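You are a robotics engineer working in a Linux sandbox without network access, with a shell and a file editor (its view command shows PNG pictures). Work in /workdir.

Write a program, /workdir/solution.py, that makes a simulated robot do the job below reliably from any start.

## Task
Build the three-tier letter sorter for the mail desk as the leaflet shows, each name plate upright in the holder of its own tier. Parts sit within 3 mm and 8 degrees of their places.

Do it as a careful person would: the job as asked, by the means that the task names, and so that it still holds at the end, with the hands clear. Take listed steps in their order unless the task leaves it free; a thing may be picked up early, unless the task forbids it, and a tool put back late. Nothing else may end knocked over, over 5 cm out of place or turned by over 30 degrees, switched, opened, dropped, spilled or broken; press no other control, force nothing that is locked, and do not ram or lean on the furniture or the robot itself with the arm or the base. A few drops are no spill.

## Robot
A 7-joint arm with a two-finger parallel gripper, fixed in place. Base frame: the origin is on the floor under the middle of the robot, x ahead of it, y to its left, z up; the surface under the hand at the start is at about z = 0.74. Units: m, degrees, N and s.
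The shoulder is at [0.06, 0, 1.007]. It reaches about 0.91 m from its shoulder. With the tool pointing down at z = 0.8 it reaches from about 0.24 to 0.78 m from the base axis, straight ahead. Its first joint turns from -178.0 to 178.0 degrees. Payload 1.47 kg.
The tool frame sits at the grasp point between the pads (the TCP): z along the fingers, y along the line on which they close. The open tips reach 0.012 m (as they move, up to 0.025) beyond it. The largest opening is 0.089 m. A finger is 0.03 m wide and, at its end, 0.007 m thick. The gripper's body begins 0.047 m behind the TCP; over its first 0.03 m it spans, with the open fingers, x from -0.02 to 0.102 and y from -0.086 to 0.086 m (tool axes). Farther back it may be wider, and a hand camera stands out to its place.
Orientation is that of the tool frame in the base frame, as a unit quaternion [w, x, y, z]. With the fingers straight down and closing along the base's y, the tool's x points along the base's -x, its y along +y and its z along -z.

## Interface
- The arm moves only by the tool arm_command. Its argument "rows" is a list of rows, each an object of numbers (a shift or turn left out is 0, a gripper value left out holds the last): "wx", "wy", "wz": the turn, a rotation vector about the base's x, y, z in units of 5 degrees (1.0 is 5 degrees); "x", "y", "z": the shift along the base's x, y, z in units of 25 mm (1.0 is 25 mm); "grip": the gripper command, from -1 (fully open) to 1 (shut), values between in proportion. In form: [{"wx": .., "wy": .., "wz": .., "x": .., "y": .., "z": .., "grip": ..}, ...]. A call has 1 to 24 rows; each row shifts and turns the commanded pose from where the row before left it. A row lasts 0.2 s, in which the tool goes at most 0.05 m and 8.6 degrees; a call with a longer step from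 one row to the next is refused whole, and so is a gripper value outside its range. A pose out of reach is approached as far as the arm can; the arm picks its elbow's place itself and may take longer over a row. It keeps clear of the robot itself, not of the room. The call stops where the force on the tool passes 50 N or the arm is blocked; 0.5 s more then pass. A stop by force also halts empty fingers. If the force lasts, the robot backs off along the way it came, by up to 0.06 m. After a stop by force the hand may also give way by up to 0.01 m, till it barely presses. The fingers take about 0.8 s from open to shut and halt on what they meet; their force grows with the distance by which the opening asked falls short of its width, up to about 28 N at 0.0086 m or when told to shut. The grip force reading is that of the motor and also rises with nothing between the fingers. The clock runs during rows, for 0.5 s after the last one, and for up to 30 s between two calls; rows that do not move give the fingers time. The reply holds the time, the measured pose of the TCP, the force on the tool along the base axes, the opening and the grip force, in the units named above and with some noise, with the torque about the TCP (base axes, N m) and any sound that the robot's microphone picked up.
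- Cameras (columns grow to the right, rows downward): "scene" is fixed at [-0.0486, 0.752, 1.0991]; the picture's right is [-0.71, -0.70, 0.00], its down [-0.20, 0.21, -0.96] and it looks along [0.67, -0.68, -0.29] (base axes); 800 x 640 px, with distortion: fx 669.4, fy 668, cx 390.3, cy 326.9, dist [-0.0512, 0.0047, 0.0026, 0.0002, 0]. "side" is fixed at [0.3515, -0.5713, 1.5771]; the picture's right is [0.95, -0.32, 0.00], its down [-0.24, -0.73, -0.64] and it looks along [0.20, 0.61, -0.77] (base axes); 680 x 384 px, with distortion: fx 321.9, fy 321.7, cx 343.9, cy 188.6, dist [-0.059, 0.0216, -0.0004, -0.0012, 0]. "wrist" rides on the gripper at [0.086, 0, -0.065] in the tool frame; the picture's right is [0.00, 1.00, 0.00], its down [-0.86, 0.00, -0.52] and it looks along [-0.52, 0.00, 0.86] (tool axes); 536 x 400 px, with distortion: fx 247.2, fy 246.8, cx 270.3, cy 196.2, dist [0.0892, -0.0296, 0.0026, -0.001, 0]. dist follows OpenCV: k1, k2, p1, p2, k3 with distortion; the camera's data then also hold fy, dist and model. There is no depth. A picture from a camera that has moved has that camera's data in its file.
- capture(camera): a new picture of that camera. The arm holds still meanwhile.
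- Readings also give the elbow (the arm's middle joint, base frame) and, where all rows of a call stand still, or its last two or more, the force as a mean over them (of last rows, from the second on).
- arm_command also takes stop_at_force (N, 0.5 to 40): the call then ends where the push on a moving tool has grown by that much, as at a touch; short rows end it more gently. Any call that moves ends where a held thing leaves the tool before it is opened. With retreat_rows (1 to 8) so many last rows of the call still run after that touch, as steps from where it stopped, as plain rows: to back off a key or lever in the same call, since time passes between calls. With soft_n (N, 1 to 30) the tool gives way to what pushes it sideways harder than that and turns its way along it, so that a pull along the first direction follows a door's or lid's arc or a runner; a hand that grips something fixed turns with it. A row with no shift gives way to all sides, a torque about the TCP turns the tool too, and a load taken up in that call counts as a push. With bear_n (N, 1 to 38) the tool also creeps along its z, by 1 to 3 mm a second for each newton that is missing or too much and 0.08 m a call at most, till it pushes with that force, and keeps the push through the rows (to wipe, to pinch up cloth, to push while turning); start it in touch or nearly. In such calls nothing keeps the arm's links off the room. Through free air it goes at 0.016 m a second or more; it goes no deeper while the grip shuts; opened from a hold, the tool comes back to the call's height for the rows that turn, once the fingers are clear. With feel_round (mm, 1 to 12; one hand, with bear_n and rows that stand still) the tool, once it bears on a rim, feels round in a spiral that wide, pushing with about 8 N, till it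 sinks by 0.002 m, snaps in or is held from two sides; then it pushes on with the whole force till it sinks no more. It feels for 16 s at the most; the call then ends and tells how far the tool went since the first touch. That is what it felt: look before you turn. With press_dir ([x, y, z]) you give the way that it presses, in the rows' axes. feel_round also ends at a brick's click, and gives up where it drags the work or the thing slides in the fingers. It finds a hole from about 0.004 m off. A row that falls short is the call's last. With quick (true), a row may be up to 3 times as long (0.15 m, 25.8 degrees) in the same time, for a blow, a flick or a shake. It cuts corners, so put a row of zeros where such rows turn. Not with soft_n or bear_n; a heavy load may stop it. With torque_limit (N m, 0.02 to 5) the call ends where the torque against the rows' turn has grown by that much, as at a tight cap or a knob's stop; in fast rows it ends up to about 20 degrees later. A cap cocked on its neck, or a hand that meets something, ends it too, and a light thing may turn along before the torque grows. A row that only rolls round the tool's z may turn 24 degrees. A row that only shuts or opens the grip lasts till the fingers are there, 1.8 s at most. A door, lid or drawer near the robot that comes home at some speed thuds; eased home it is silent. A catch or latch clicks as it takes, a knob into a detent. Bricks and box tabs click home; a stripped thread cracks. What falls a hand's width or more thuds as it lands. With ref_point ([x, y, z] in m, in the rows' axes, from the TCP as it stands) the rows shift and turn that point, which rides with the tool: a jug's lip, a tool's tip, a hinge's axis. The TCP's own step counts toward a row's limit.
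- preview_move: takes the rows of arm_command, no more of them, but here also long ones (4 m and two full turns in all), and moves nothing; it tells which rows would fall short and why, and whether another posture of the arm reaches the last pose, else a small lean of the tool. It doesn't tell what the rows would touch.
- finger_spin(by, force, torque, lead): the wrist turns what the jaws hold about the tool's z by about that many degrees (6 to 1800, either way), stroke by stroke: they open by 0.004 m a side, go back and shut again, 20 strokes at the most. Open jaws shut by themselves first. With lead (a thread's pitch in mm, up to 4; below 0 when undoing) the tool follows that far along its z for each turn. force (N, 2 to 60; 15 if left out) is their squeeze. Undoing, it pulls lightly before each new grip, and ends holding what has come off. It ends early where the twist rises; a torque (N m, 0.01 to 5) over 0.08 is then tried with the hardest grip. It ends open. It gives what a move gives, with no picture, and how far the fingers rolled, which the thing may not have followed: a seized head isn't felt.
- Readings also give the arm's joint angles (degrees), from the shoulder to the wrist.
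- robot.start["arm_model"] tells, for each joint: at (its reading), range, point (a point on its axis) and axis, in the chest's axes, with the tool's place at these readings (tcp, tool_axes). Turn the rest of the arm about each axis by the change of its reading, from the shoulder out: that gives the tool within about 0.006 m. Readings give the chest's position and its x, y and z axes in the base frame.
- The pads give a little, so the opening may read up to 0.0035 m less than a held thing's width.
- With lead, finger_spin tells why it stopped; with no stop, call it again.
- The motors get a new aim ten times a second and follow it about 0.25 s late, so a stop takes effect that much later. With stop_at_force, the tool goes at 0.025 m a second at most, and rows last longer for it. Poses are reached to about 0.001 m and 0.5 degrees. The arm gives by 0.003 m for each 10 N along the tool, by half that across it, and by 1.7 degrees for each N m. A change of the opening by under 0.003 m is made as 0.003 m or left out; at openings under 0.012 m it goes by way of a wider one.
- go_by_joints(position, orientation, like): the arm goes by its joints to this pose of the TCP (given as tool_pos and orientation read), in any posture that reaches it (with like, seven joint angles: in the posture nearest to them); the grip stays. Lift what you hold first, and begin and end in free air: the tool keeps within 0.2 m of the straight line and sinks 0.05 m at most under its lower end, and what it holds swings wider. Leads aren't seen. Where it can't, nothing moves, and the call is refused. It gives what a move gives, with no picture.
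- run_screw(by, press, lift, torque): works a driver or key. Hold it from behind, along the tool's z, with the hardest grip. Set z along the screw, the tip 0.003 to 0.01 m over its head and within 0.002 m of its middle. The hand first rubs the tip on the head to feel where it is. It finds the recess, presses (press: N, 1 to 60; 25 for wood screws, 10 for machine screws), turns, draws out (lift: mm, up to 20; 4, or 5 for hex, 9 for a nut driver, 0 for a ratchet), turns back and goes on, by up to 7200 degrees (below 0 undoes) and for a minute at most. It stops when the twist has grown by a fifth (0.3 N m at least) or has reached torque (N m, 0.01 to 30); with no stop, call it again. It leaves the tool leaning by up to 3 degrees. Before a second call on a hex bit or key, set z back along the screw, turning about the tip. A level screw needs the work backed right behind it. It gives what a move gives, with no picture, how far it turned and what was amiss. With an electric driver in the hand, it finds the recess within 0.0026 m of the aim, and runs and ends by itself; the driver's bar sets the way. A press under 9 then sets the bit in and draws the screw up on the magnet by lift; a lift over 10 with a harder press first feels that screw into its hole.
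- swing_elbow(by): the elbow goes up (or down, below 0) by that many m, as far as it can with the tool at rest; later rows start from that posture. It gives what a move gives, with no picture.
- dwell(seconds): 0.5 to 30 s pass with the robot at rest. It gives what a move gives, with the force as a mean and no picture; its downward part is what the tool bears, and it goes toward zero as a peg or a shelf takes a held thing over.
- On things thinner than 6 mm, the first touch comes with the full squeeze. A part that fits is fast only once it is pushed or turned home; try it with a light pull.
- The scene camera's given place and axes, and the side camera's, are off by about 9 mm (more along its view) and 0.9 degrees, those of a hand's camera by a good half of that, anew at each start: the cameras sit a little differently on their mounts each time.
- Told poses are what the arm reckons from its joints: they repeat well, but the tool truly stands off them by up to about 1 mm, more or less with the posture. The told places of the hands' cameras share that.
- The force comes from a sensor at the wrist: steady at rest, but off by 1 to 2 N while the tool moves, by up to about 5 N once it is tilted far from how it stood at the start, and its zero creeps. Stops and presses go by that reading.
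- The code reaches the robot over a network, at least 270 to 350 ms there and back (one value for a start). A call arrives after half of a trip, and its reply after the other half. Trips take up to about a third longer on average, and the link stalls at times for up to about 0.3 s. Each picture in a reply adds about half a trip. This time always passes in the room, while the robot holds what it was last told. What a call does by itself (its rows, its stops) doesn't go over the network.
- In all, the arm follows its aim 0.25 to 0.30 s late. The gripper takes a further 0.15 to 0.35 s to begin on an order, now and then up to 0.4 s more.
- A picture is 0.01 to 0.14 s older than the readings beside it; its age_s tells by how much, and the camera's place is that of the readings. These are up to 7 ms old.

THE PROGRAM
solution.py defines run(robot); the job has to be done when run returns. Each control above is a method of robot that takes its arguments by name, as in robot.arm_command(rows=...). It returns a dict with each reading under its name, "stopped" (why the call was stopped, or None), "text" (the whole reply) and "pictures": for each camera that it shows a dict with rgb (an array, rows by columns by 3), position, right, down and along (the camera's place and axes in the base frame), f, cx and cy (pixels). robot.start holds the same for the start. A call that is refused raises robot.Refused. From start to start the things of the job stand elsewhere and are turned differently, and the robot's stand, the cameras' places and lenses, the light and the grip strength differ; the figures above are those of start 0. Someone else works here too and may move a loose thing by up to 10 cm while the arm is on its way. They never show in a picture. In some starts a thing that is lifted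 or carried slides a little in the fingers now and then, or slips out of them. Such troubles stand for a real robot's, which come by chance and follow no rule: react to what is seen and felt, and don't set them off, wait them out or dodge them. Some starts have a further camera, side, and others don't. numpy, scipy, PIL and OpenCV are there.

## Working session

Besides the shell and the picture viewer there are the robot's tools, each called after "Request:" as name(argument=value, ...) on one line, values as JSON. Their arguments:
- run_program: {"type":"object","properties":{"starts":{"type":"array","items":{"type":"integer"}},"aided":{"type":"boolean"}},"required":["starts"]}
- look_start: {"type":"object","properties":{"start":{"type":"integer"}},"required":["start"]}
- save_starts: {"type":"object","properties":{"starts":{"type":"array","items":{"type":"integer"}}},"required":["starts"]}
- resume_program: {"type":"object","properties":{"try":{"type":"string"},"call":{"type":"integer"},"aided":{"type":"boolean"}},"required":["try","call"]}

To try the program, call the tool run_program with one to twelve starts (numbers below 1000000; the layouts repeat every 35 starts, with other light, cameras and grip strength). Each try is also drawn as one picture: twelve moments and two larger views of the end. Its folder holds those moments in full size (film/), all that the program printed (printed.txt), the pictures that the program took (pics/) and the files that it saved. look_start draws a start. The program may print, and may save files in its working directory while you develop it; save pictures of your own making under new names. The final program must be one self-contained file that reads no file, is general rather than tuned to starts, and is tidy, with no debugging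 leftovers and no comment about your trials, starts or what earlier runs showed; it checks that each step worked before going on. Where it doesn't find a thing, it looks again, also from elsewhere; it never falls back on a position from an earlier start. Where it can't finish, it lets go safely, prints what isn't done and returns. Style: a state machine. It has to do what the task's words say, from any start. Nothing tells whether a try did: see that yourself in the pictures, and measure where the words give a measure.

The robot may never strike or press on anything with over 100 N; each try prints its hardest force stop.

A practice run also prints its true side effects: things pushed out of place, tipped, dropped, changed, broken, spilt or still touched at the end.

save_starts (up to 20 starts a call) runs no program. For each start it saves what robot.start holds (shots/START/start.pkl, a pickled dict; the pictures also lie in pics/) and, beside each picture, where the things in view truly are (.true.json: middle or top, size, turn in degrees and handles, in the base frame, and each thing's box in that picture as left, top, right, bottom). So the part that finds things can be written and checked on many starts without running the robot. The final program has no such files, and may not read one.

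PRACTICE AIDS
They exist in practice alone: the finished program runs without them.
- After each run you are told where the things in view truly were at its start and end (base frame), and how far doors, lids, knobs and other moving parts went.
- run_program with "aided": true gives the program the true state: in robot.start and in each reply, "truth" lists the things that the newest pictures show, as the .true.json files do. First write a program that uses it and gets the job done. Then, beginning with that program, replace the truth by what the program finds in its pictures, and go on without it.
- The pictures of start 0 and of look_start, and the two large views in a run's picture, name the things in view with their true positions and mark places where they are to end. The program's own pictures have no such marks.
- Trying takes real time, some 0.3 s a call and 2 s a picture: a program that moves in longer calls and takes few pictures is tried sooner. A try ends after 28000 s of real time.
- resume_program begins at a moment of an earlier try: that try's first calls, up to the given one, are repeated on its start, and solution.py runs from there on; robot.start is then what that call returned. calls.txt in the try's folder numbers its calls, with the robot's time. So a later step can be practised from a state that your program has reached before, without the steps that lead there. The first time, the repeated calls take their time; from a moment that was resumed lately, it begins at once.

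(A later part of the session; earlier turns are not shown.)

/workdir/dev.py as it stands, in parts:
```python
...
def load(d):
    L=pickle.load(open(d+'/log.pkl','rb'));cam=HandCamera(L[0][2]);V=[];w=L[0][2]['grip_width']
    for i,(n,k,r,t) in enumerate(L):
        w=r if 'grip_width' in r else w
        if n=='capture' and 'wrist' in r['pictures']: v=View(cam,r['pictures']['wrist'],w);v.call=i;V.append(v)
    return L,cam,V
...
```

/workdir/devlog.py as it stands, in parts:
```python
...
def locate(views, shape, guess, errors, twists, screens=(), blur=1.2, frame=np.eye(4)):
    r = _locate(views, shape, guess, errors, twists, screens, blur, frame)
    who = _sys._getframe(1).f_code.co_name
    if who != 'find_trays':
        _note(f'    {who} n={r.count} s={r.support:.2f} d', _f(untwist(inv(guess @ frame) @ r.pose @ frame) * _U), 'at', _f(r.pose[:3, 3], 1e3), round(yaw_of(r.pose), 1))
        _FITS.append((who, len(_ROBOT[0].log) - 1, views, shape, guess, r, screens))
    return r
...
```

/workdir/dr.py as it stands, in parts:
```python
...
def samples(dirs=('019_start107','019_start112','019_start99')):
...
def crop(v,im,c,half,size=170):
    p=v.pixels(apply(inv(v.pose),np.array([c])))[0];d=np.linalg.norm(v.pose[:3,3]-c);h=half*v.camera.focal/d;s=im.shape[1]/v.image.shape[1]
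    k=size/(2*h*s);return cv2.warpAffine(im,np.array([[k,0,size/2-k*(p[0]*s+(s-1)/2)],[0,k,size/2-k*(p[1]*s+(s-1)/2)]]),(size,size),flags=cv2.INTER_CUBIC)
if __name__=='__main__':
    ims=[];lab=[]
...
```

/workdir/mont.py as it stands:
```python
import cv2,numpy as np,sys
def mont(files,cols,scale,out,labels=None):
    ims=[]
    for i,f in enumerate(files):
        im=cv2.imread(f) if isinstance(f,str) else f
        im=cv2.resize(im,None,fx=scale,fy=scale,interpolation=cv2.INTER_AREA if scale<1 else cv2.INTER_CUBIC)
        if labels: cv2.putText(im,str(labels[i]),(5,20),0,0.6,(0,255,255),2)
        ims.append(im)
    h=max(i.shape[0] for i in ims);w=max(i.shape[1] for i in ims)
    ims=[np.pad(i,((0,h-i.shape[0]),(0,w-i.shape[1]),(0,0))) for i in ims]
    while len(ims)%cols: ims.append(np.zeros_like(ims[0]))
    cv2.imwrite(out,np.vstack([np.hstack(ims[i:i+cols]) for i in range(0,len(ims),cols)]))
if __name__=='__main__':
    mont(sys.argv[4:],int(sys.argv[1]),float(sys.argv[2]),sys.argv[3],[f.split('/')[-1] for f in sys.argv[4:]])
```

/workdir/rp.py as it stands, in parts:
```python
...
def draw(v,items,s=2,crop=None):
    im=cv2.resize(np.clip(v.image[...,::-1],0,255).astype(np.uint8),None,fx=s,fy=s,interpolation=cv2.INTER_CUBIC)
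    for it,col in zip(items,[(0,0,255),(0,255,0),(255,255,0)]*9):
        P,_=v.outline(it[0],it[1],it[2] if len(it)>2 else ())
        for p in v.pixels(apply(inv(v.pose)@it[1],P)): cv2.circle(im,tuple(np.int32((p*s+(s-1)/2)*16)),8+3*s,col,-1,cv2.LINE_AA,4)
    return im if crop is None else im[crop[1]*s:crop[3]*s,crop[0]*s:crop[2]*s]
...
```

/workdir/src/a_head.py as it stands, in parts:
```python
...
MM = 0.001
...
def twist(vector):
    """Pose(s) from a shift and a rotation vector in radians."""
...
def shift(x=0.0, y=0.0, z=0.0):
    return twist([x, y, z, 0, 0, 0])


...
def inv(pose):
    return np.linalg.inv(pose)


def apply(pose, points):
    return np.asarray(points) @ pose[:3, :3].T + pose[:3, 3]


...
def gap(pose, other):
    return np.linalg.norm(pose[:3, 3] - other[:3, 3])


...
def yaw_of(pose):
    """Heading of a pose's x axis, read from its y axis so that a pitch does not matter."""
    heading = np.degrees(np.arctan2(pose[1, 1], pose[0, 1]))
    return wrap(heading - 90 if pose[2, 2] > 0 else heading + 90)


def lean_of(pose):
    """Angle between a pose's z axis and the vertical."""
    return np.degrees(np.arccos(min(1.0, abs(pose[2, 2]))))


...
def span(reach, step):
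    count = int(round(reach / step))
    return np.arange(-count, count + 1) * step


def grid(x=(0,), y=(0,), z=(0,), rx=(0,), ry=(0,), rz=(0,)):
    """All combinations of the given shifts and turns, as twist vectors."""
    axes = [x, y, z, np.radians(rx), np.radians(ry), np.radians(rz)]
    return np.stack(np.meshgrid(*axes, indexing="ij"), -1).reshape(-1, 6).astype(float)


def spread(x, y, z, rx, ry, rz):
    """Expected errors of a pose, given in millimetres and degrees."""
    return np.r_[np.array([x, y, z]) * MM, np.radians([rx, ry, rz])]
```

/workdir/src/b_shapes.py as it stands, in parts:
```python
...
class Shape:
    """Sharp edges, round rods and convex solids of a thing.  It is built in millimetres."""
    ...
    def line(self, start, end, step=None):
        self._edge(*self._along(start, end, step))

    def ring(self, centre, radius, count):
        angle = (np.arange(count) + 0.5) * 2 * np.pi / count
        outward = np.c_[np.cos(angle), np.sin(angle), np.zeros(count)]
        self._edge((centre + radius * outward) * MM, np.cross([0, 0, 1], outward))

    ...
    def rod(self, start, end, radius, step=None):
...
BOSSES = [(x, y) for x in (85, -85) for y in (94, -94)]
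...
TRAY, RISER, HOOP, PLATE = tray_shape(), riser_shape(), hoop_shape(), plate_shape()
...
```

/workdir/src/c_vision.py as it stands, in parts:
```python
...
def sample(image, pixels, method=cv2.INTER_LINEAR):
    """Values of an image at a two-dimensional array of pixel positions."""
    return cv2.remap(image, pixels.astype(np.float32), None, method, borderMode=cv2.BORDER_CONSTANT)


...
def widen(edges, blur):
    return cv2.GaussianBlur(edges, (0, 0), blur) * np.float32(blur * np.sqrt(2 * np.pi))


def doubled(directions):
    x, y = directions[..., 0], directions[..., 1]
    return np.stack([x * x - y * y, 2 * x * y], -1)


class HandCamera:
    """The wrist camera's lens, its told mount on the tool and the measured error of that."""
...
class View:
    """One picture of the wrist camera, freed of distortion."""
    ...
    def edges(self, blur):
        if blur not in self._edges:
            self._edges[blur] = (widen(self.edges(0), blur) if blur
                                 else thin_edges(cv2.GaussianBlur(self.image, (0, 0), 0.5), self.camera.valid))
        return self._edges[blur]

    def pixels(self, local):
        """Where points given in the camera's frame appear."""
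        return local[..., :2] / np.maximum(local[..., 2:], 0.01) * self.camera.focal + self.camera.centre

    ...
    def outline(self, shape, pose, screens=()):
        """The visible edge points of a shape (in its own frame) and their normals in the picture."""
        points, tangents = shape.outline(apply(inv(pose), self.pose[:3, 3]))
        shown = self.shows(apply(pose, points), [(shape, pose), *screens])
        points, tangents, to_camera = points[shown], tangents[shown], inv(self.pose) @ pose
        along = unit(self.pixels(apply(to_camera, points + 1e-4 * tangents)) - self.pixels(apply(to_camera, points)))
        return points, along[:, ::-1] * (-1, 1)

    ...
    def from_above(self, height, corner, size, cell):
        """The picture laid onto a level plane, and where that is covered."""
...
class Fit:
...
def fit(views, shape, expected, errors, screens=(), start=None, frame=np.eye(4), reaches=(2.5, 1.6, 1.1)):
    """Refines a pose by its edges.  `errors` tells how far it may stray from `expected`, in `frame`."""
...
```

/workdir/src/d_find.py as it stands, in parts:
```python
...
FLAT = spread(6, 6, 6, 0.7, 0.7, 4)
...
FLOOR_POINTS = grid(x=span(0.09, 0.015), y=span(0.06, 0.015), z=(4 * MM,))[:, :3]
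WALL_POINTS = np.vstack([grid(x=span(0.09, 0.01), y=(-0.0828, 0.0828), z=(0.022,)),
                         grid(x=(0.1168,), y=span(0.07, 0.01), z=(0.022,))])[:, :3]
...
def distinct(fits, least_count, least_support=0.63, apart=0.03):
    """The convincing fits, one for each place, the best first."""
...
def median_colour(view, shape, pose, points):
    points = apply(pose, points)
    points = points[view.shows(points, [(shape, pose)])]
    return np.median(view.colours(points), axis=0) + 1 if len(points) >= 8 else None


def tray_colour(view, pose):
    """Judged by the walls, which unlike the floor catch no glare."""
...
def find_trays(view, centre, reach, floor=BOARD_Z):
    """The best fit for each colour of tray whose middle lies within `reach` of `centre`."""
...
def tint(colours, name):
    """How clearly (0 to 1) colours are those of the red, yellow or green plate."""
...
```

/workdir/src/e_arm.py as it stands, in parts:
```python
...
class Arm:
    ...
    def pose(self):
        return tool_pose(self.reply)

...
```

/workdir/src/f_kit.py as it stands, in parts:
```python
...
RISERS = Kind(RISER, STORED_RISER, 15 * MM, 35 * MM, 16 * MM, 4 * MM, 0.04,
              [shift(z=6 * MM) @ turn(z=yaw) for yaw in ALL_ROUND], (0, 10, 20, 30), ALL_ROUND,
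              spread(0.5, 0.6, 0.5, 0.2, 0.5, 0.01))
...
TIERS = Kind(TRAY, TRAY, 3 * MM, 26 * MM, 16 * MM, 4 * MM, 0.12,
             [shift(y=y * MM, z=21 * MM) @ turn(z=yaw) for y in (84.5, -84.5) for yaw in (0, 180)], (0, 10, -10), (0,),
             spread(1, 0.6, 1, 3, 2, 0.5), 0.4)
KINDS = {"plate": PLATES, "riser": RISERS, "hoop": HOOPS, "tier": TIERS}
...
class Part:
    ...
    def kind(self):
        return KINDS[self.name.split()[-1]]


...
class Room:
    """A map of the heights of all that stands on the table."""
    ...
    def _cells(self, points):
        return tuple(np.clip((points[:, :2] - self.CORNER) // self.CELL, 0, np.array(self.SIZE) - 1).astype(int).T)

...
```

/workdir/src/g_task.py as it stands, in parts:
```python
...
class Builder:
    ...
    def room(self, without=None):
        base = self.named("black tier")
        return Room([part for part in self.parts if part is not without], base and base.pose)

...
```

View /workdir/v/a.png

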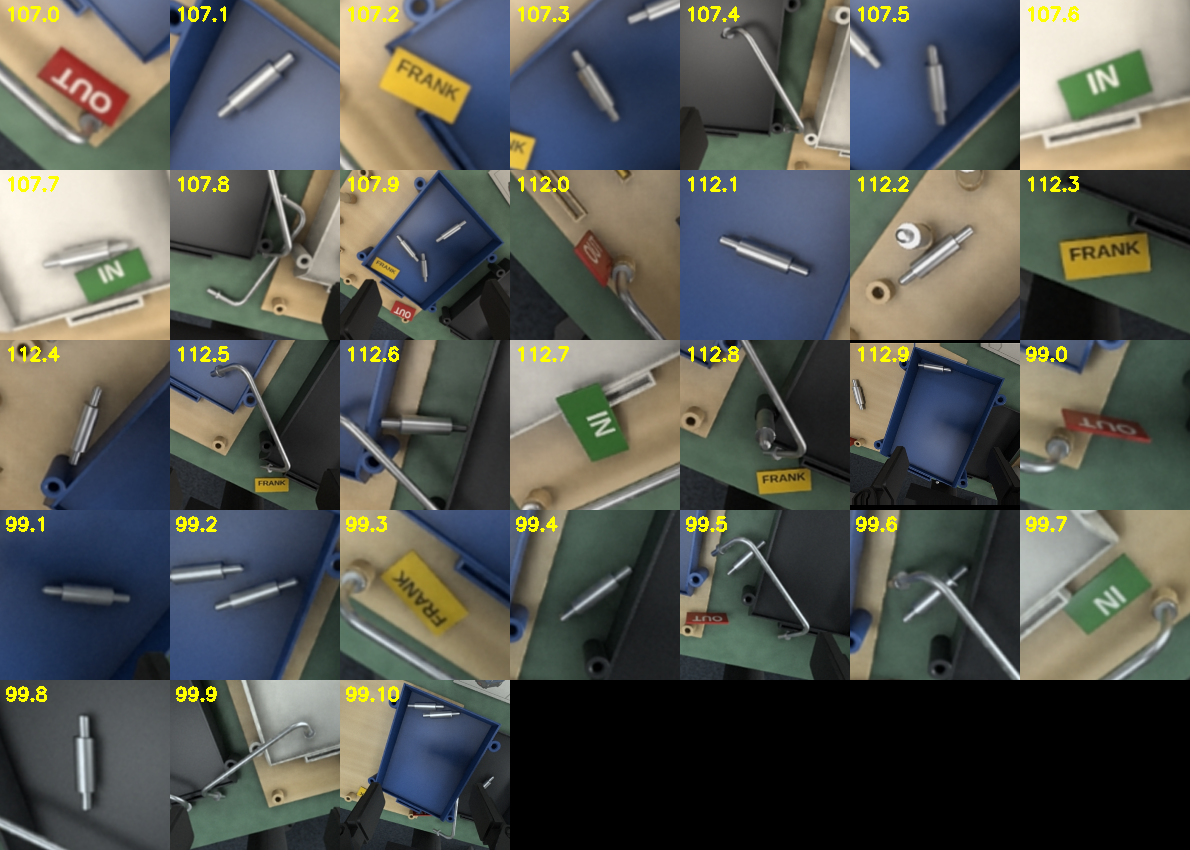

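```bash
cd /workdir; cat > t6.py <<'E'
from rp import *
ims=[];lab=[]
for d in ('016_start35','016_start48','016_start55','016_start60','016_start64','016_start68','018_start106','018_start107','018_start111','018_start112'):
    L=pickle.load(open(f'runs/{d}/log.pkl','rb'));cam=HandCamera(L[0][2]);ns=[n for n in range(len(L)) if L[n][0]=='capture'][:3]
    V=[View(cam,L[n][2]['pictures']['wrist'],L[n-1][2]) for n in ns];b=find_trays(V[1],(.52,.06),.25)['black'].pose
    im,ok=V[1].from_above(.74,(b[0,3]-.15,b[1,3]-.4),(150,200),.004);im=np.ascontiguousarray((im*ok[...,None])[::-1,:,::-1].clip(0,255).astype(np.uint8))
    for x in (.13,.2,.3): cv2.line(im,(int((x+.15)/.004),0),(int((x+.15)/.004),199),(0,0,255))
    ims.append(im);lab.append(d[9:]+f' {b[0,3]:.2f}')
mont(ims,5,1,'v/a.png',lab)
E
python t6.py
```

```text
Traceback (most recent call last):
  File "/workdir/t6.py", line 5, in <module>
    V=[View(cam,L[n][2]['pictures']['wrist'],L[n-1][2]) for n in ns];b=find_trays(V[1],(.52,.06),.25)['black'].pose
                                                                       ~~~~~~~~~~~~~~~~~~~~~~~~~~~~~~^^^^^^^^^
KeyError: 'black'
```

View /workdir/v/a.png

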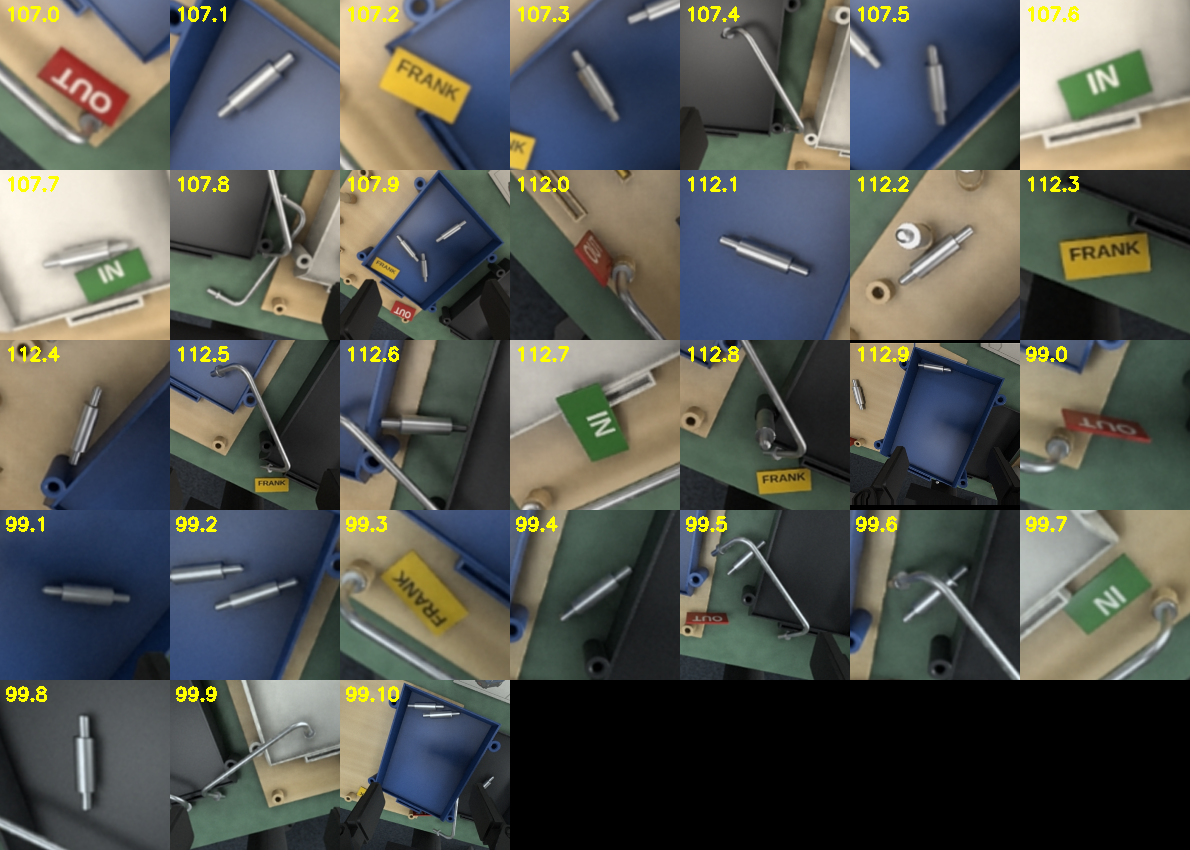

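```bash
cd /workdir; python - <<'E'
s=open('t6.py').read()
s=s.replace("b=find_trays(V[1],(.52,.06),.25)['black'].pose","F=[find_trays(v,c,.25) for v,c in zip(V,((.5,.3),(.52,.06),(.5,-.18)))];print(d,[{k[:3]:round(float(r.support),2) for k,r in f.items()} for f in F]);b=max((f['black'] for f in F if 'black' in f),key=lambda r:r.support).pose")
open('t6.py','w').write(s)
E
rm v/a.png; python t6.py
```

```text
016_start35 [{'blu': 0.69, 'bla': 0.73}, {'bla': 0.7, 'blu': 0.76, 'whi': 0.86}, {'bla': 0.69, 'whi': 0.89}]
016_start48 [{'bla': 0.76, 'blu': 0.78}, {'bla': 0.79, 'whi': 0.87}, {'whi': 0.92}]
016_start55 [{'blu': 0.76}, {'bla': 0.74, 'whi': 0.79}, {'whi': 0.87}]
016_start60 [{'bla': 0.71, 'blu': 0.76}, {'bla': 0.7, 'whi': 0.84}, {'whi': 0.89}]
016_start64 [{'blu': 0.73}, {'bla': 0.68, 'blu': 0.75}, {'bla': 0.71, 'whi': 0.85}]
016_start68 [{'bla': 0.61, 'blu': 0.66}, {'bla': 0.62, 'whi': 0.75}, {'whi': 0.77}]
018_start106 [{'blu': 0.71}, {'blu': 0.69}, {'whi': 0.8}]Traceback (most recent call last):
  File "/workdir/t6.py", line 5, in <module>
    V=[View(cam,L[n][2]['pictures']['wrist'],L[n-1][2]) for n in ns];F=[find_trays(v,c,.25) for v,c in zip(V,((.5,.3),(.52,.06),(.5,-.18)))];print(d,[{k[:3]:round(float(r.support),2) for k,r in f.items()} for f in F]);b=max((f['black'] for f in F if 'black' in f),key=lambda r:r.support).pose
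                                                                                                                                                                                                                            ~~~^^^^^^^^^^^^^^^^^^^^^^^^^^^^^^^^^^^^^^^^^^^^^^^^^^^^^^^^^^^^^^^^
ValueError: max() iterable argument is empty
```

```bash
cd /workdir; cat > t7.py <<'E'
from rp import *
L=pickle.load(open(f'runs/018_start106/log.pkl','rb'));cam=HandCamera(L[0][2]);ns=[n for n in range(len(L)) if L[n][0]=='capture'][:4]
for n in ns:
    v=View(cam,L[n][2]['pictures']['wrist'],L[n-1][2])
    r=locate([v],TRAY,shift(.425,.02,.74),FLAT,grid(span(.012,.002),span(.012,.002),span(.012,.004),rz=span(2,2)))
    print(n,round(r.support,2),r.count,r.pose[:3,3],tray_colour(v,r.pose),[median_colour(v,TRAY,r.pose,p) for p in(FLOOR_POINTS,WALL_POINTS)],np.percentile(v.image[::4,::4].mean(2),97))
E
python t7.py; sed -i "s/'018_start106',//" t6.py; python t6.py | tail -3
```

```text
018_start107 [{'bla': 0.63, 'blu': 0.67}, {'bla': 0.64, 'whi': 0.75}, {'whi': 0.74}]
018_start111 [{'bla': 0.71, 'blu': 0.8}, {'bla': 0.75, 'whi': 0.85}, {'whi': 0.88}]
018_start112 [{'bla': 0.72, 'blu': 0.76}, {'bla': 0.75, 'blu': 0.8, 'whi': 0.87}, {'bla': 0.74, 'whi': 0.91}]Traceback (most recent call last):
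  File "/workdir/t7.py", line 5, in <module>
    r=locate([v],TRAY,shift(.425,.02,.74),FLAT,grid(span(.012,.002),span(.012,.002),span(.012,.004),rz=span(2,2)))
  File "<string>", line 1290, in locate
AttributeError: 'NoneType' object has no attribute 'log'
```

View /workdir/v/a.png

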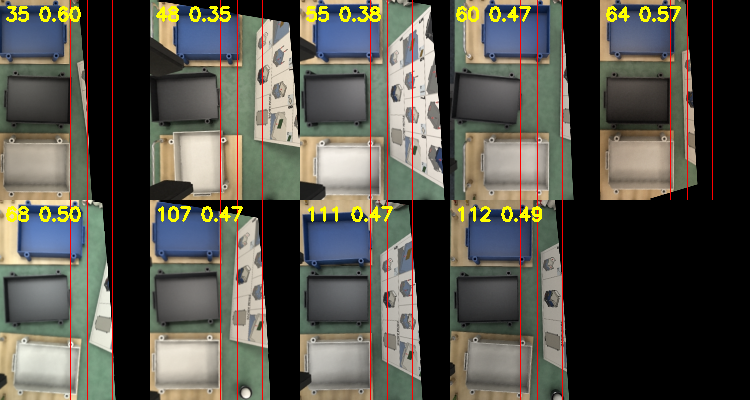

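```bash
cd /workdir; sed -i 's/    who = _sys._getframe(1).f_code.co_name/    who = _sys._getframe(1).f_code.co_name\n    if _ROBOT[0] is None: return r/' devlog.py; python t7.py
```

```text
4 0.58 353 [0.42 0.03 0.72] black [array([55.32, 53.64, 53.13], dtype=float32), array([18.86, 19.01, 19.96], dtype=float32)] 225.61218
6 0.62 453 [0.42 0.03 0.72] black [array([68.13, 67.38, 67.67], dtype=float32), array([35.8 , 35.72, 34.54], dtype=float32)] 211.08475
8 0.63 382 [0.42 0.03 0.73] black [array([103.9 , 102.87, 101.8 ], dtype=float32), array([51.76, 52.37, 51.89], dtype=float32)] 248.22919
12 0.65 444 [0.42 0.03 0.73] black [array([96.67, 94.97, 94.33], dtype=float32), array([44.09, 44.09, 43.46], dtype=float32)] 229.89452
```

```bash
cd /workdir; cat > hunt.py <<'E'
from dr import *
import time
def sketch(shape, count):
    points = np.vstack([shape.points, shape.rod_points, shape.rod_points])
    tangents = np.vstack([shape.tangents, shape.rod_tangents, shape.rod_tangents])
    radii = np.r_[np.zeros(len(shape.points)), shape.rod_radii, -shape.rod_radii]
    return points,tangents,radii
def mk(f):
    s=Shape(step=8);f(s);return [np.float32(a) for a in sketch(s,0)]
def _r(s):
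    s.rod((0,0,-20),(0,0,20),7.5,7)
    for e in(1,-1):
        s.rod((0,0,21*e),(0,0,35*e),4,5)
def _p(s):
    for a in(1,-1): s.line((-30,0,15*a),(30,0,15*a),10);s.line((30*a,0,-15),(30*a,0,15),7)
def _h(s):
    s.rod((-65,0,59),(65,0,59),4,22)
    for e in(1,-1):
        s.rod((67*e,0,60),(76*e,0,56),4,12);s.rod((82*e,0,50),(86*e,0,41),4,12);s.rod((85*e,0,1),(85*e,0,39),4,10)
def _t(s):
    for e in(1,-1):
        s.line((-100,86*e,40),(120,86*e,40),36);s.line((-100,83*e,40),(120,83*e,40),55)
    s.line((120,-85,40),(120,85,40),34);s.line((-120,-85,14),(-120,85,14),34);s.line((-130.4,-31,13),(-130.4,31,13),20)
    for x,y in BOSSES: s.ring((x,y,40),9.5,4)
SK={'riser':mk(_r),'plate':mk(_p),'hoop':mk(_h),'tier':mk(_t)}
TUM={'riser':(90,35,0,180),'plate':(90,45,35,180),'hoop':(87,45,8,25),'tier':(0,10,8,10)}
FACE=np.float32(grid(x=span(.024,.016),z=(-.01,.012))[:,:3])
def agreement(views,sk,poses,blur,colour):
    points,tangents,radii=sk;out=[]
    for chunk in np.array_split(poses.astype(np.float32),len(poses)//4000+1):
        tot=0
        for v in views:
            T=inv(v.pose).astype(np.float32)@chunk;R=T[:,:3,:3].transpose(0,2,1)
            local=points@R+T[:,None,:3,3];al=tangents@R
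            d=al[...,:2]*local[...,2:]-local[...,:2]*al[...,2:];d/=np.hypot(d[...,:1],d[...,1:])+1e-9
            n=d[...,::-1]*np.float32([-1,1]);local[...,:2]+=n*radii[:,None]
            e=sample(v.edges(blur),v.pixels(local))
            sc=np.clip(e[...,0]*(n[...,0]**2-n[...,1]**2)+e[...,1]*2*n[...,0]*n[...,1],-.2,1).mean(1)
            if colour: sc=sc+tint(sample(v.image,v.pixels(FACE@R+T[:,None,:3,3])),colour).mean(1)
            tot=tot+sc
        out.append(tot)
    return np.concatenate(out)/len(views)
def hunt(views,name,last,scatter,room,known,screens,N=100000):
    k=name.split()[-1];kind=KINDS[k];sk=SK[k];colour=name.split()[0] if k=='plate' else None;rng=np.random.default_rng(0)
    rest,sx,sy,sz=TUM[k];loose=rng.integers(0,2,N) if k!='hoop' else rng.random(N)<.8
    ang=np.c_[rest+loose*rng.normal(0,sx,N),loose*rng.normal(0,sy,N),yaw_of(last)+rng.normal(0,sz,N)+rng.choice(kind.turns,N)]
    P=np.tile(np.eye(4),(N,1,1));P[:,:3,:3]=Rotation.from_euler('xyz',ang,degrees=True).as_matrix()
    mid=sk[0].mean(0)
    P[:,:2,3]=apply(last,mid)[:2]+rng.normal(0,scatter,(N,2))*rng.uniform(.3,1,(N,1))-(P[:,:3,:3]@mid)[:,:2]
    floor=np.where(rng.random(N)<.5,room.heights[room._cells(P[:,:3,3])],rng.uniform(.74,.754,N))
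    P[:,2,3]=floor-(P[:,2,:3]@kind.shape.hull[::5].T).min(1)+loose*rng.exponential(.005,N)
    scores=agreement(views,sk,P,3,colour);c=sk[0]-mid
    lever=np.maximum(np.sqrt((c**2).sum(1).mean()-(c**2).mean(0)),.01)
    for keep,copies,step,blur in((2000,20,4,3),(800,30,3,2),(250,40,2,2),(80,60,1.3,1.2),(60,60,.8,1.2)):
        if k=='riser':
            for q in known: scores=scores-(np.linalg.norm(P[:,:3,3]-q[:3,3],axis=1)<.015)
        P=P[np.argsort(-scores)[:keep]]
        tw=rng.normal(0,step*MM,(keep,copies,6))/np.r_[1,1,1,1.5*lever];tw[:,0]=0
        T=P[:,None]@shift(*mid)@twist(tw.reshape(-1,6)).reshape(keep,copies,4,4)@shift(*-mid)
        s=agreement(views,sk,T.reshape(-1,4,4),blur,colour).reshape(keep,copies)
        P,scores=T[np.arange(keep),s.argmax(1)],s.max(1)
    c=distinct([Fit(p,s,1) for p,s in zip(P,scores)],0,0,.008)[:6]
    return sorted([(fit(views,kind.shape,r.pose,spread(3,3,3,5,5,5),screens),r.support) for r in c],key=lambda r:-r[0].support-(r[1] if colour else 0))
if __name__=='__main__':
    ims=[];lab=[];seen={}
    for tag,name,P,V,parts,t in samples():
        if len(sys.argv)>1 and name.split()[-1] not in sys.argv[1:]: continue
        t0=time.time();known=[p.pose for p in parts if p.kind is RISERS]+seen.setdefault(tag.split('.')[0],[])
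        R=hunt(V,name,P,.08 if name=='riser' else .04,Room(parts,None),known,[(p.shape,p.pose) for p in parts if p.kind is TIERS])
        r=R[0][0];k=name.split()[-1];c=apply(r.pose,{'hoop':(0,0,.0315),'tier':(-.005,0,.02)}.get(k,(0,0,0)))
        if k=='riser': seen[tag.split('.')[0]].append(shift(*t['centre']))
        other=[x for x in R if gap(x[0].pose,r.pose)>.02]
        print(tag,name,f"{time.time()-t0:.0f}s err",((c-t['centre'])*1e3).round(),f"tilt {lean_of(r.pose):.0f}/{t['tilt']} s {r.support:.2f} n {r.count} a {R[0][1]:.2f}",f"| {other[0][0].support:.2f} {other[0][1]:.2f}" if other else '')
E
python hunt.py
```

```text
107.0 red plate 2s err [-1. -1. -0.] tilt 41/41 s 0.74 n 241 a 1.22 | 0.52 1.13/workdir/hunt.py:53: RuntimeWarning: invalid value encountered in sqrt
  lever=np.maximum(np.sqrt((c**2).sum(1).mean()-(c**2).mean(0)),.01)
Traceback (most recent call last):
  File "/workdir/hunt.py", line 70, in <module>
    r=R[0][0];k=name.split()[-1];c=apply(r.pose,{'hoop':(0,0,.0315),'tier':(-.005,0,.02)}.get(k,(0,0,0)))
      ~^^^
IndexError: list index out of range
```

```bash
cd /workdir; sed -i 's/lever=np.maximum(np.sqrt((c\*\*2).sum(1).mean()-(c\*\*2).mean(0)),.01)/lever=np.sqrt((c**2).sum(1).mean()-(c**2).mean(0)+.01**2)/' hunt.py; python hunt.py
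```

```text
107.0 red plate 2s err [-1. -1. -0.] tilt 41/41 s 0.74 n 241 a 1.26 | 0.56 1.12
107.1 riser 2s err [-1. -3. -3.] tilt 84/90 s 0.50 n 267 a 0.66 | 0.36 0.67
107.2 yellow plate 2s err [-0. -1.  0.] tilt 75/106 s 0.82 n 264 a 1.51 
107.3 riser 2s err [-119.  135.  -10.] tilt 73/90 s 0.56 n 281 a 0.73 | 0.51 0.72
107.4 hoop 2s err [-0.  0.  3.] tilt 49/46 s 0.49 n 381 a 0.40 | 0.42 0.47
107.5 riser 2s err [-124.   34.   -8.] tilt 71/90 s 0.43 n 103 a 0.69 | 0.39 0.68
107.6 green plate 2s err [-0.  0. -1.] tilt 89/90 s 0.83 n 165 a 1.27 
107.7 riser 2s err [ 2. -1. -6.] tilt 81/90 s 0.52 n 210 a 0.66 | 0.51 0.67
107.8 hoop 2s err [-2. -1. -5.] tilt 85/87 s 0.50 n 392 a 0.53 
107.9 blue tier 3s err [ 0. -1.  0.] tilt 0/0 s 0.76 n 1252 a 0.62 
112.0 red plate 2s err [-7. -0. -3.] tilt 89/90 s 0.55 n 246 a 1.09 | 0.51 1.02
112.1 riser 2s err [-175. -213.   -5.] tilt 83/90 s 0.41 n 273 a 0.69 | 0.39 0.64
112.2 riser 2s err [-153. -177.   -5.] tilt 84/90 s 0.59 n 34 a 0.79 | 0.46 0.77
112.3 yellow plate 2s err [-0. -1.  1.] tilt 87/90 s 0.86 n 251 a 1.44 
112.4 riser 2s err [ -82. -107.   -1.] tilt 74/90 s 0.54 n 148 a 0.82 | 0.37 0.74
112.5 hoop 2s err [-1.  0.  0.] tilt 49/52 s 0.68 n 390 a 0.57 
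112.6 riser 2s err [-113. -126.  -12.] tilt 73/67 s 0.53 n 133 a 0.78 | 0.35 0.69
112.7 green plate 2s err [ 0.  0. -1.] tilt 86/93 s 0.85 n 254 a 1.13 
112.8 riser 2s err [ 10. 154. -57.] tilt 85/0 s 0.62 n 21 a 0.65 | 0.42 0.67
112.9 blue tier 3s err [-0. -0.  0.] tilt 16/16 s 0.79 n 1158 a 0.58 
99.0 red plate 2s err [ 0. -0. -0.] tilt 15/15 s 0.84 n 263 a 1.13 
99.1 riser 2s err [-131.   11.   -6.] tilt 73/90 s 0.55 n 146 a 0.85 
99.2 riser 2s err [-62. -42.   5.] tilt 87/90 s 0.38 n 162 a 0.62 | 0.37 0.68
99.3 yellow plate 2s err [ 0.  1. -0.] tilt 86/90 s 0.78 n 262 a 1.36 
99.4 riser 2s err [-72. 152.  11.] tilt 77/90 s 0.52 n 224 a 0.74 | 0.37 0.66
99.5 hoop 2s err [ 0.  0. -0.] tilt 59/61 s 0.58 n 402 a 0.57 | 0.48 0.53
99.6 riser 2s err [74. 59. 15.] tilt 88/90 s 0.33 n 255 a 0.60 | 0.32 0.60
99.7 green plate 2s err [ 0. -0.  0.] tilt 87/90 s 0.84 n 243 a 1.06 
99.8 riser 2s err [ -96. -255.    8.] tilt 74/90 s 0.56 n 214 a 0.75 | 0.45 0.71
99.9 hoop 2s err [ 0. -0. -0.] tilt 40/41 s 0.63 n 389 a 0.50 | 0.48 0.52
99.10 blue tier 3s err [ 0. -0.  0.] tilt 10/10 s 0.78 n 1215 a 0.61 
```

```bash
cd /workdir; python - <<'E'
s=open('hunt.py').read()
s=s.replace("    return points,tangents,radii","    return points,tangents,radii,np.ones(len(radii))")
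s=s.replace("TUM=","""def cross(sk,pts):
    a=np.float32(pts);z=np.zeros(len(a),np.float32)
    return [np.vstack([sk[0],np.c_[z,z,a[:,0]*MM]]),np.vstack([sk[1],np.c_[z,z,z+1]]),np.r_[sk[2],a[:,1]*MM],np.r_[sk[3],z-1]]
SK['riser']=[np.float32(a) for a in cross(SK['riser'],[(e*z,r) for e in(1,-1) for z,r in((36,0),(36,0),(20,6),(20,-6),(28,7.5),(28,-7.5),(42,4),(42,-4))])]
TUM=""")
s=s.replace("points,tangents,radii=sk;","points,tangents,radii,sign=sk;")
s=s.replace("np.clip(e[...,0]*(n[...,0]**2-n[...,1]**2)+e[...,1]*2*n[...,0]*n[...,1],-.2,1).mean(1)","np.clip(sign*(e[...,0]*(n[...,0]**2-n[...,1]**2)+e[...,1]*2*n[...,0]*n[...,1]),-.7,.7).mean(1)")
s=s.replace("e=sample(v.edges(blur),v.pixels(local))","e=sample(fresh(v,blur),v.pixels(local))")
s=s.replace("def agreement","""KNOWN=[]
def fresh(v,blur):
    if ('f',blur) not in v._edges:
        e=v.edges(0).copy();expl=np.zeros_like(e)
        for sh,po in KNOWN:
            P,n=v.outline(sh,po)
            for p,q in zip(v.pixels(apply(inv(v.pose)@po,P)),n):
                t=q[::-1]*(-1,1)*(9 if sh is TRAY else 3);cv2.line(expl,tuple(np.int32(p-t+.5)),tuple(np.int32(p+t+.5)),doubled(q).tolist(),3)
        e*=((e*expl).sum(2)<.7*np.hypot(e[...,0],e[...,1]))[...,None]
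        v._edges['f',blur]=widen(e,blur)
    return v._edges['f',blur]
def agreement""")
s=s.replace("        t0=time.time();","        KNOWN[:]=[(p.shape,p.pose) for p in parts];t0=time.time();")
s=s.replace("N=100000","N=200000")
open('hunt.py','w').write(s)
E
python hunt.py riser hoop
```

```text
107.1 riser 4s err [ -1.   5. -14.] tilt 85/90 s 0.59 n 15 a 0.26 | 0.41 0.24
107.3 riser 4s err [-117.  134.   -8.] tilt 87/90 s 0.55 n 300 a 0.30 | 0.54 0.23
107.4 hoop 4s err [ 1. -1.  0.] tilt 42/46 s 0.52 n 366 a 0.39 | 0.39 0.42
107.5 riser 4s err [ 1. -2. -5.] tilt 84/90 s 0.57 n 259 a 0.24 
107.7 riser 4s err [0. 0. 1.] tilt 90/90 s 0.61 n 313 a 0.31 | 0.52 0.30
107.8 hoop 4s err [-1. -1. -5.] tilt 85/87 s 0.50 n 392 a 0.47 | 0.41 0.43
112.1 riser 4s err [ 0.  0. -4.] tilt 87/90 s 0.62 n 291 a 0.30 
112.2 riser 4s err [-1. -0. -4.] tilt 82/90 s 0.65 n 282 a 0.31 
112.4 riser 4s err [-87.  63.  -3.] tilt 83/90 s 0.62 n 305 a 0.31 | 0.52 0.26
112.5 hoop 4s err [-1.  0.  0.] tilt 49/52 s 0.68 n 389 a 0.45 
112.6 riser 4s err [ 0. -0. -0.] tilt 68/67 s 0.66 n 264 a 0.22 | 0.40 0.23
112.8 riser 4s err [120.  46. -50.] tilt 83/0 s 0.46 n 274 a 0.23 | 0.37 0.19
99.1 riser 4s err [1. 0. 1.] tilt 89/90 s 0.63 n 308 a 0.25 
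99.2 riser 4s err [ 1. 48. -7.] tilt 80/90 s 0.58 n 190 a 0.26 | 0.48 0.22
99.4 riser 4s err [ 86. 151.  11.] tilt 86/90 s 0.55 n 236 a 0.26 | 0.54 0.18
99.5 hoop 4s err [1. 0. 0.] tilt 59/61 s 0.61 n 402 a 0.49 
99.6 riser 4s err [ 110. -180.    5.] tilt 90/90 s 0.60 n 276 a 0.27 | 0.59 0.25
99.8 riser 4s err [ 1. -2. -5.] tilt 84/90 s 0.60 n 254 a 0.26 
99.9 hoop 3s err [ 3.  1. -2.] tilt 31/41 s 0.54 n 367 a 0.38 | 0.50 0.39
```

```bash
cd /workdir; python - <<'E'
s=open('hunt.py').read()
s+='''        if k=='riser' and tag in ('107.1','107.3','112.1','112.2','112.4','99.2','99.4','99.6','99.8','112.8'):
            for v in V: ims.append(crop(v,draw(v,[(RISER,r.pose)],3),np.array(t['centre']),.05,150));lab.append(tag)
    if ims: mont(ims,6,1,'v/a.png',lab)
'''
open('hunt.py','w').write(s)
E
rm v/a.png; python hunt.py riser >/dev/null
```

```text
(no output)
```

View /workdir/v/a.png

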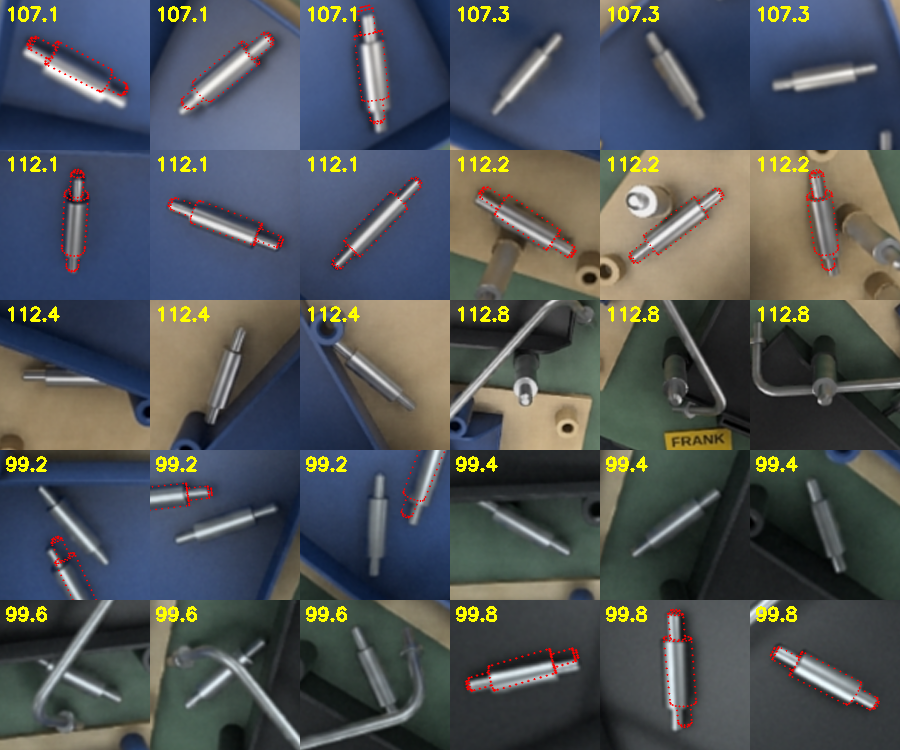

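```bash
cd /workdir; python - <<'E'
s=open('dr.py').read()
s=s.replace("            yield f","            if t: t['others']=[x['centre'] for x in c if np.linalg.norm(np.subtract(x['centre'],t['centre']))>.012];t['moves']=np.ptp([x['centre'] for x in c if np.linalg.norm(np.subtract(x['centre'],t['centre']))<=.012],axis=0).max()\n            yield f")
open('dr.py','w').write(s)
s=open('hunt.py').read()
s=s.replace("known=[p.pose for p in parts if p.kind is RISERS]+seen.setdefault(tag.split('.')[0],[])","known=[shift(*c) for c in t['others']]")
s=s.replace("        if k=='riser': seen[tag.split('.')[0]].append(shift(*t['centre']))\n","")
s=s.replace("print(tag,name,","print(tag,name,round(t['moves'],3),")
s=s.replace("    return points,tangents,radii,np","    return points,tangents,radii*.72,np").replace("(20,6),(20,-6),(28,7.5),(28,-7.5),(42,4),(42,-4)","(20,4.5),(20,-4.5),(28,6.5),(28,-6.5),(42,3),(42,-3)")
s=s.replace("fit(views,kind.shape,","fit(views,LY.get(k,kind.shape),").replace("(RISER,r.pose)","(LY['riser'],r.pose)")
s=s.replace("def hunt","""import copy
LY={'riser':Shape(step=4),'hoop':copy.copy(HOOP)}
LY['hoop'].rod_radii=HOOP.rod_radii*.72;LY['hoop'].solids=HOOP.solids[:0]
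a=LY['riser'];a.rod((0,0,-20),(0,0,20),5.4)
for e in(1,-1): a.rod((0,0,20*e),(0,0,35*e),2.9);a.ring((0,0,20*e),6.5,12);a.ring((0,0,35.5*e),2.8,8)
def hunt""",1)
open('hunt.py','w').write(s)
E
python hunt.py riser hoop
```

```text
107.1 riser 0.0 4s err [-1. -0.  2.] tilt 88/90 s 0.66 n 201 a 0.36 
107.3 riser 0.0 4s err [-115.  133.   -7.] tilt 88/90 s 0.57 n 203 a 0.32 | 0.57 0.34
107.4 hoop 0.0 4s err [-0.  0.  2.] tilt 48/46 s 0.58 n 444 a 0.42 | 0.52 0.48
107.5 riser 0.0 3s err [ 1. -1.  1.] tilt 89/90 s 0.64 n 203 a 0.34 
107.7 riser 0.0 3s err [-2.  0.  0.] tilt 88/90 s 0.57 n 202 a 0.30 | 0.56 0.33
107.8 hoop 0.0 3s err [-0.  0.  1.] tilt 86/87 s 0.62 n 450 a 0.58 
112.1 riser 0.0 4s err [-1. -0.  1.] tilt 89/90 s 0.65 n 201 a 0.30 
112.2 riser 0.0 4s err [-0. -0.  2.] tilt 90/90 s 0.71 n 205 a 0.38 
112.4 riser 0.0 4s err [-0. -0.  2.] tilt 88/90 s 0.73 n 168 a 0.27 | 0.67 0.33
112.5 hoop 0.0 4s err [-1. -0.  0.] tilt 50/52 s 0.66 n 453 a 0.52 
112.6 riser 0.0 4s err [-1. -2.  2.] tilt 74/67 s 0.63 n 170 a 0.31 
112.8 riser 0.0 4s err [ 60.  94. -22.] tilt 43/0 s 0.47 n 186 a 0.17 | 0.39 0.20
99.1 riser 0.0 4s err [1. 0. 0.] tilt 88/90 s 0.66 n 204 a 0.39 
99.2 riser 0.0 4s err [ 1.  1. -1.] tilt 87/90 s 0.62 n 200 a 0.29 
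99.4 riser 0.0 4s err [1. 0. 0.] tilt 88/90 s 0.61 n 191 a 0.27 
99.5 hoop 0.0 4s err [0. 0. 0.] tilt 62/61 s 0.62 n 456 a 0.58 
99.6 riser 0.0 4s err [89. 96. 24.] tilt 53/90 s 0.48 n 168 a 0.19 | 0.45 0.20
99.8 riser 0.0 4s err [ 1. -1.  1.] tilt 90/90 s 0.73 n 205 a 0.40 
99.9 hoop 0.0 4s err [ 3.  1. -2.] tilt 30/41 s 0.57 n 447 a 0.45 | 0.54 0.44
```

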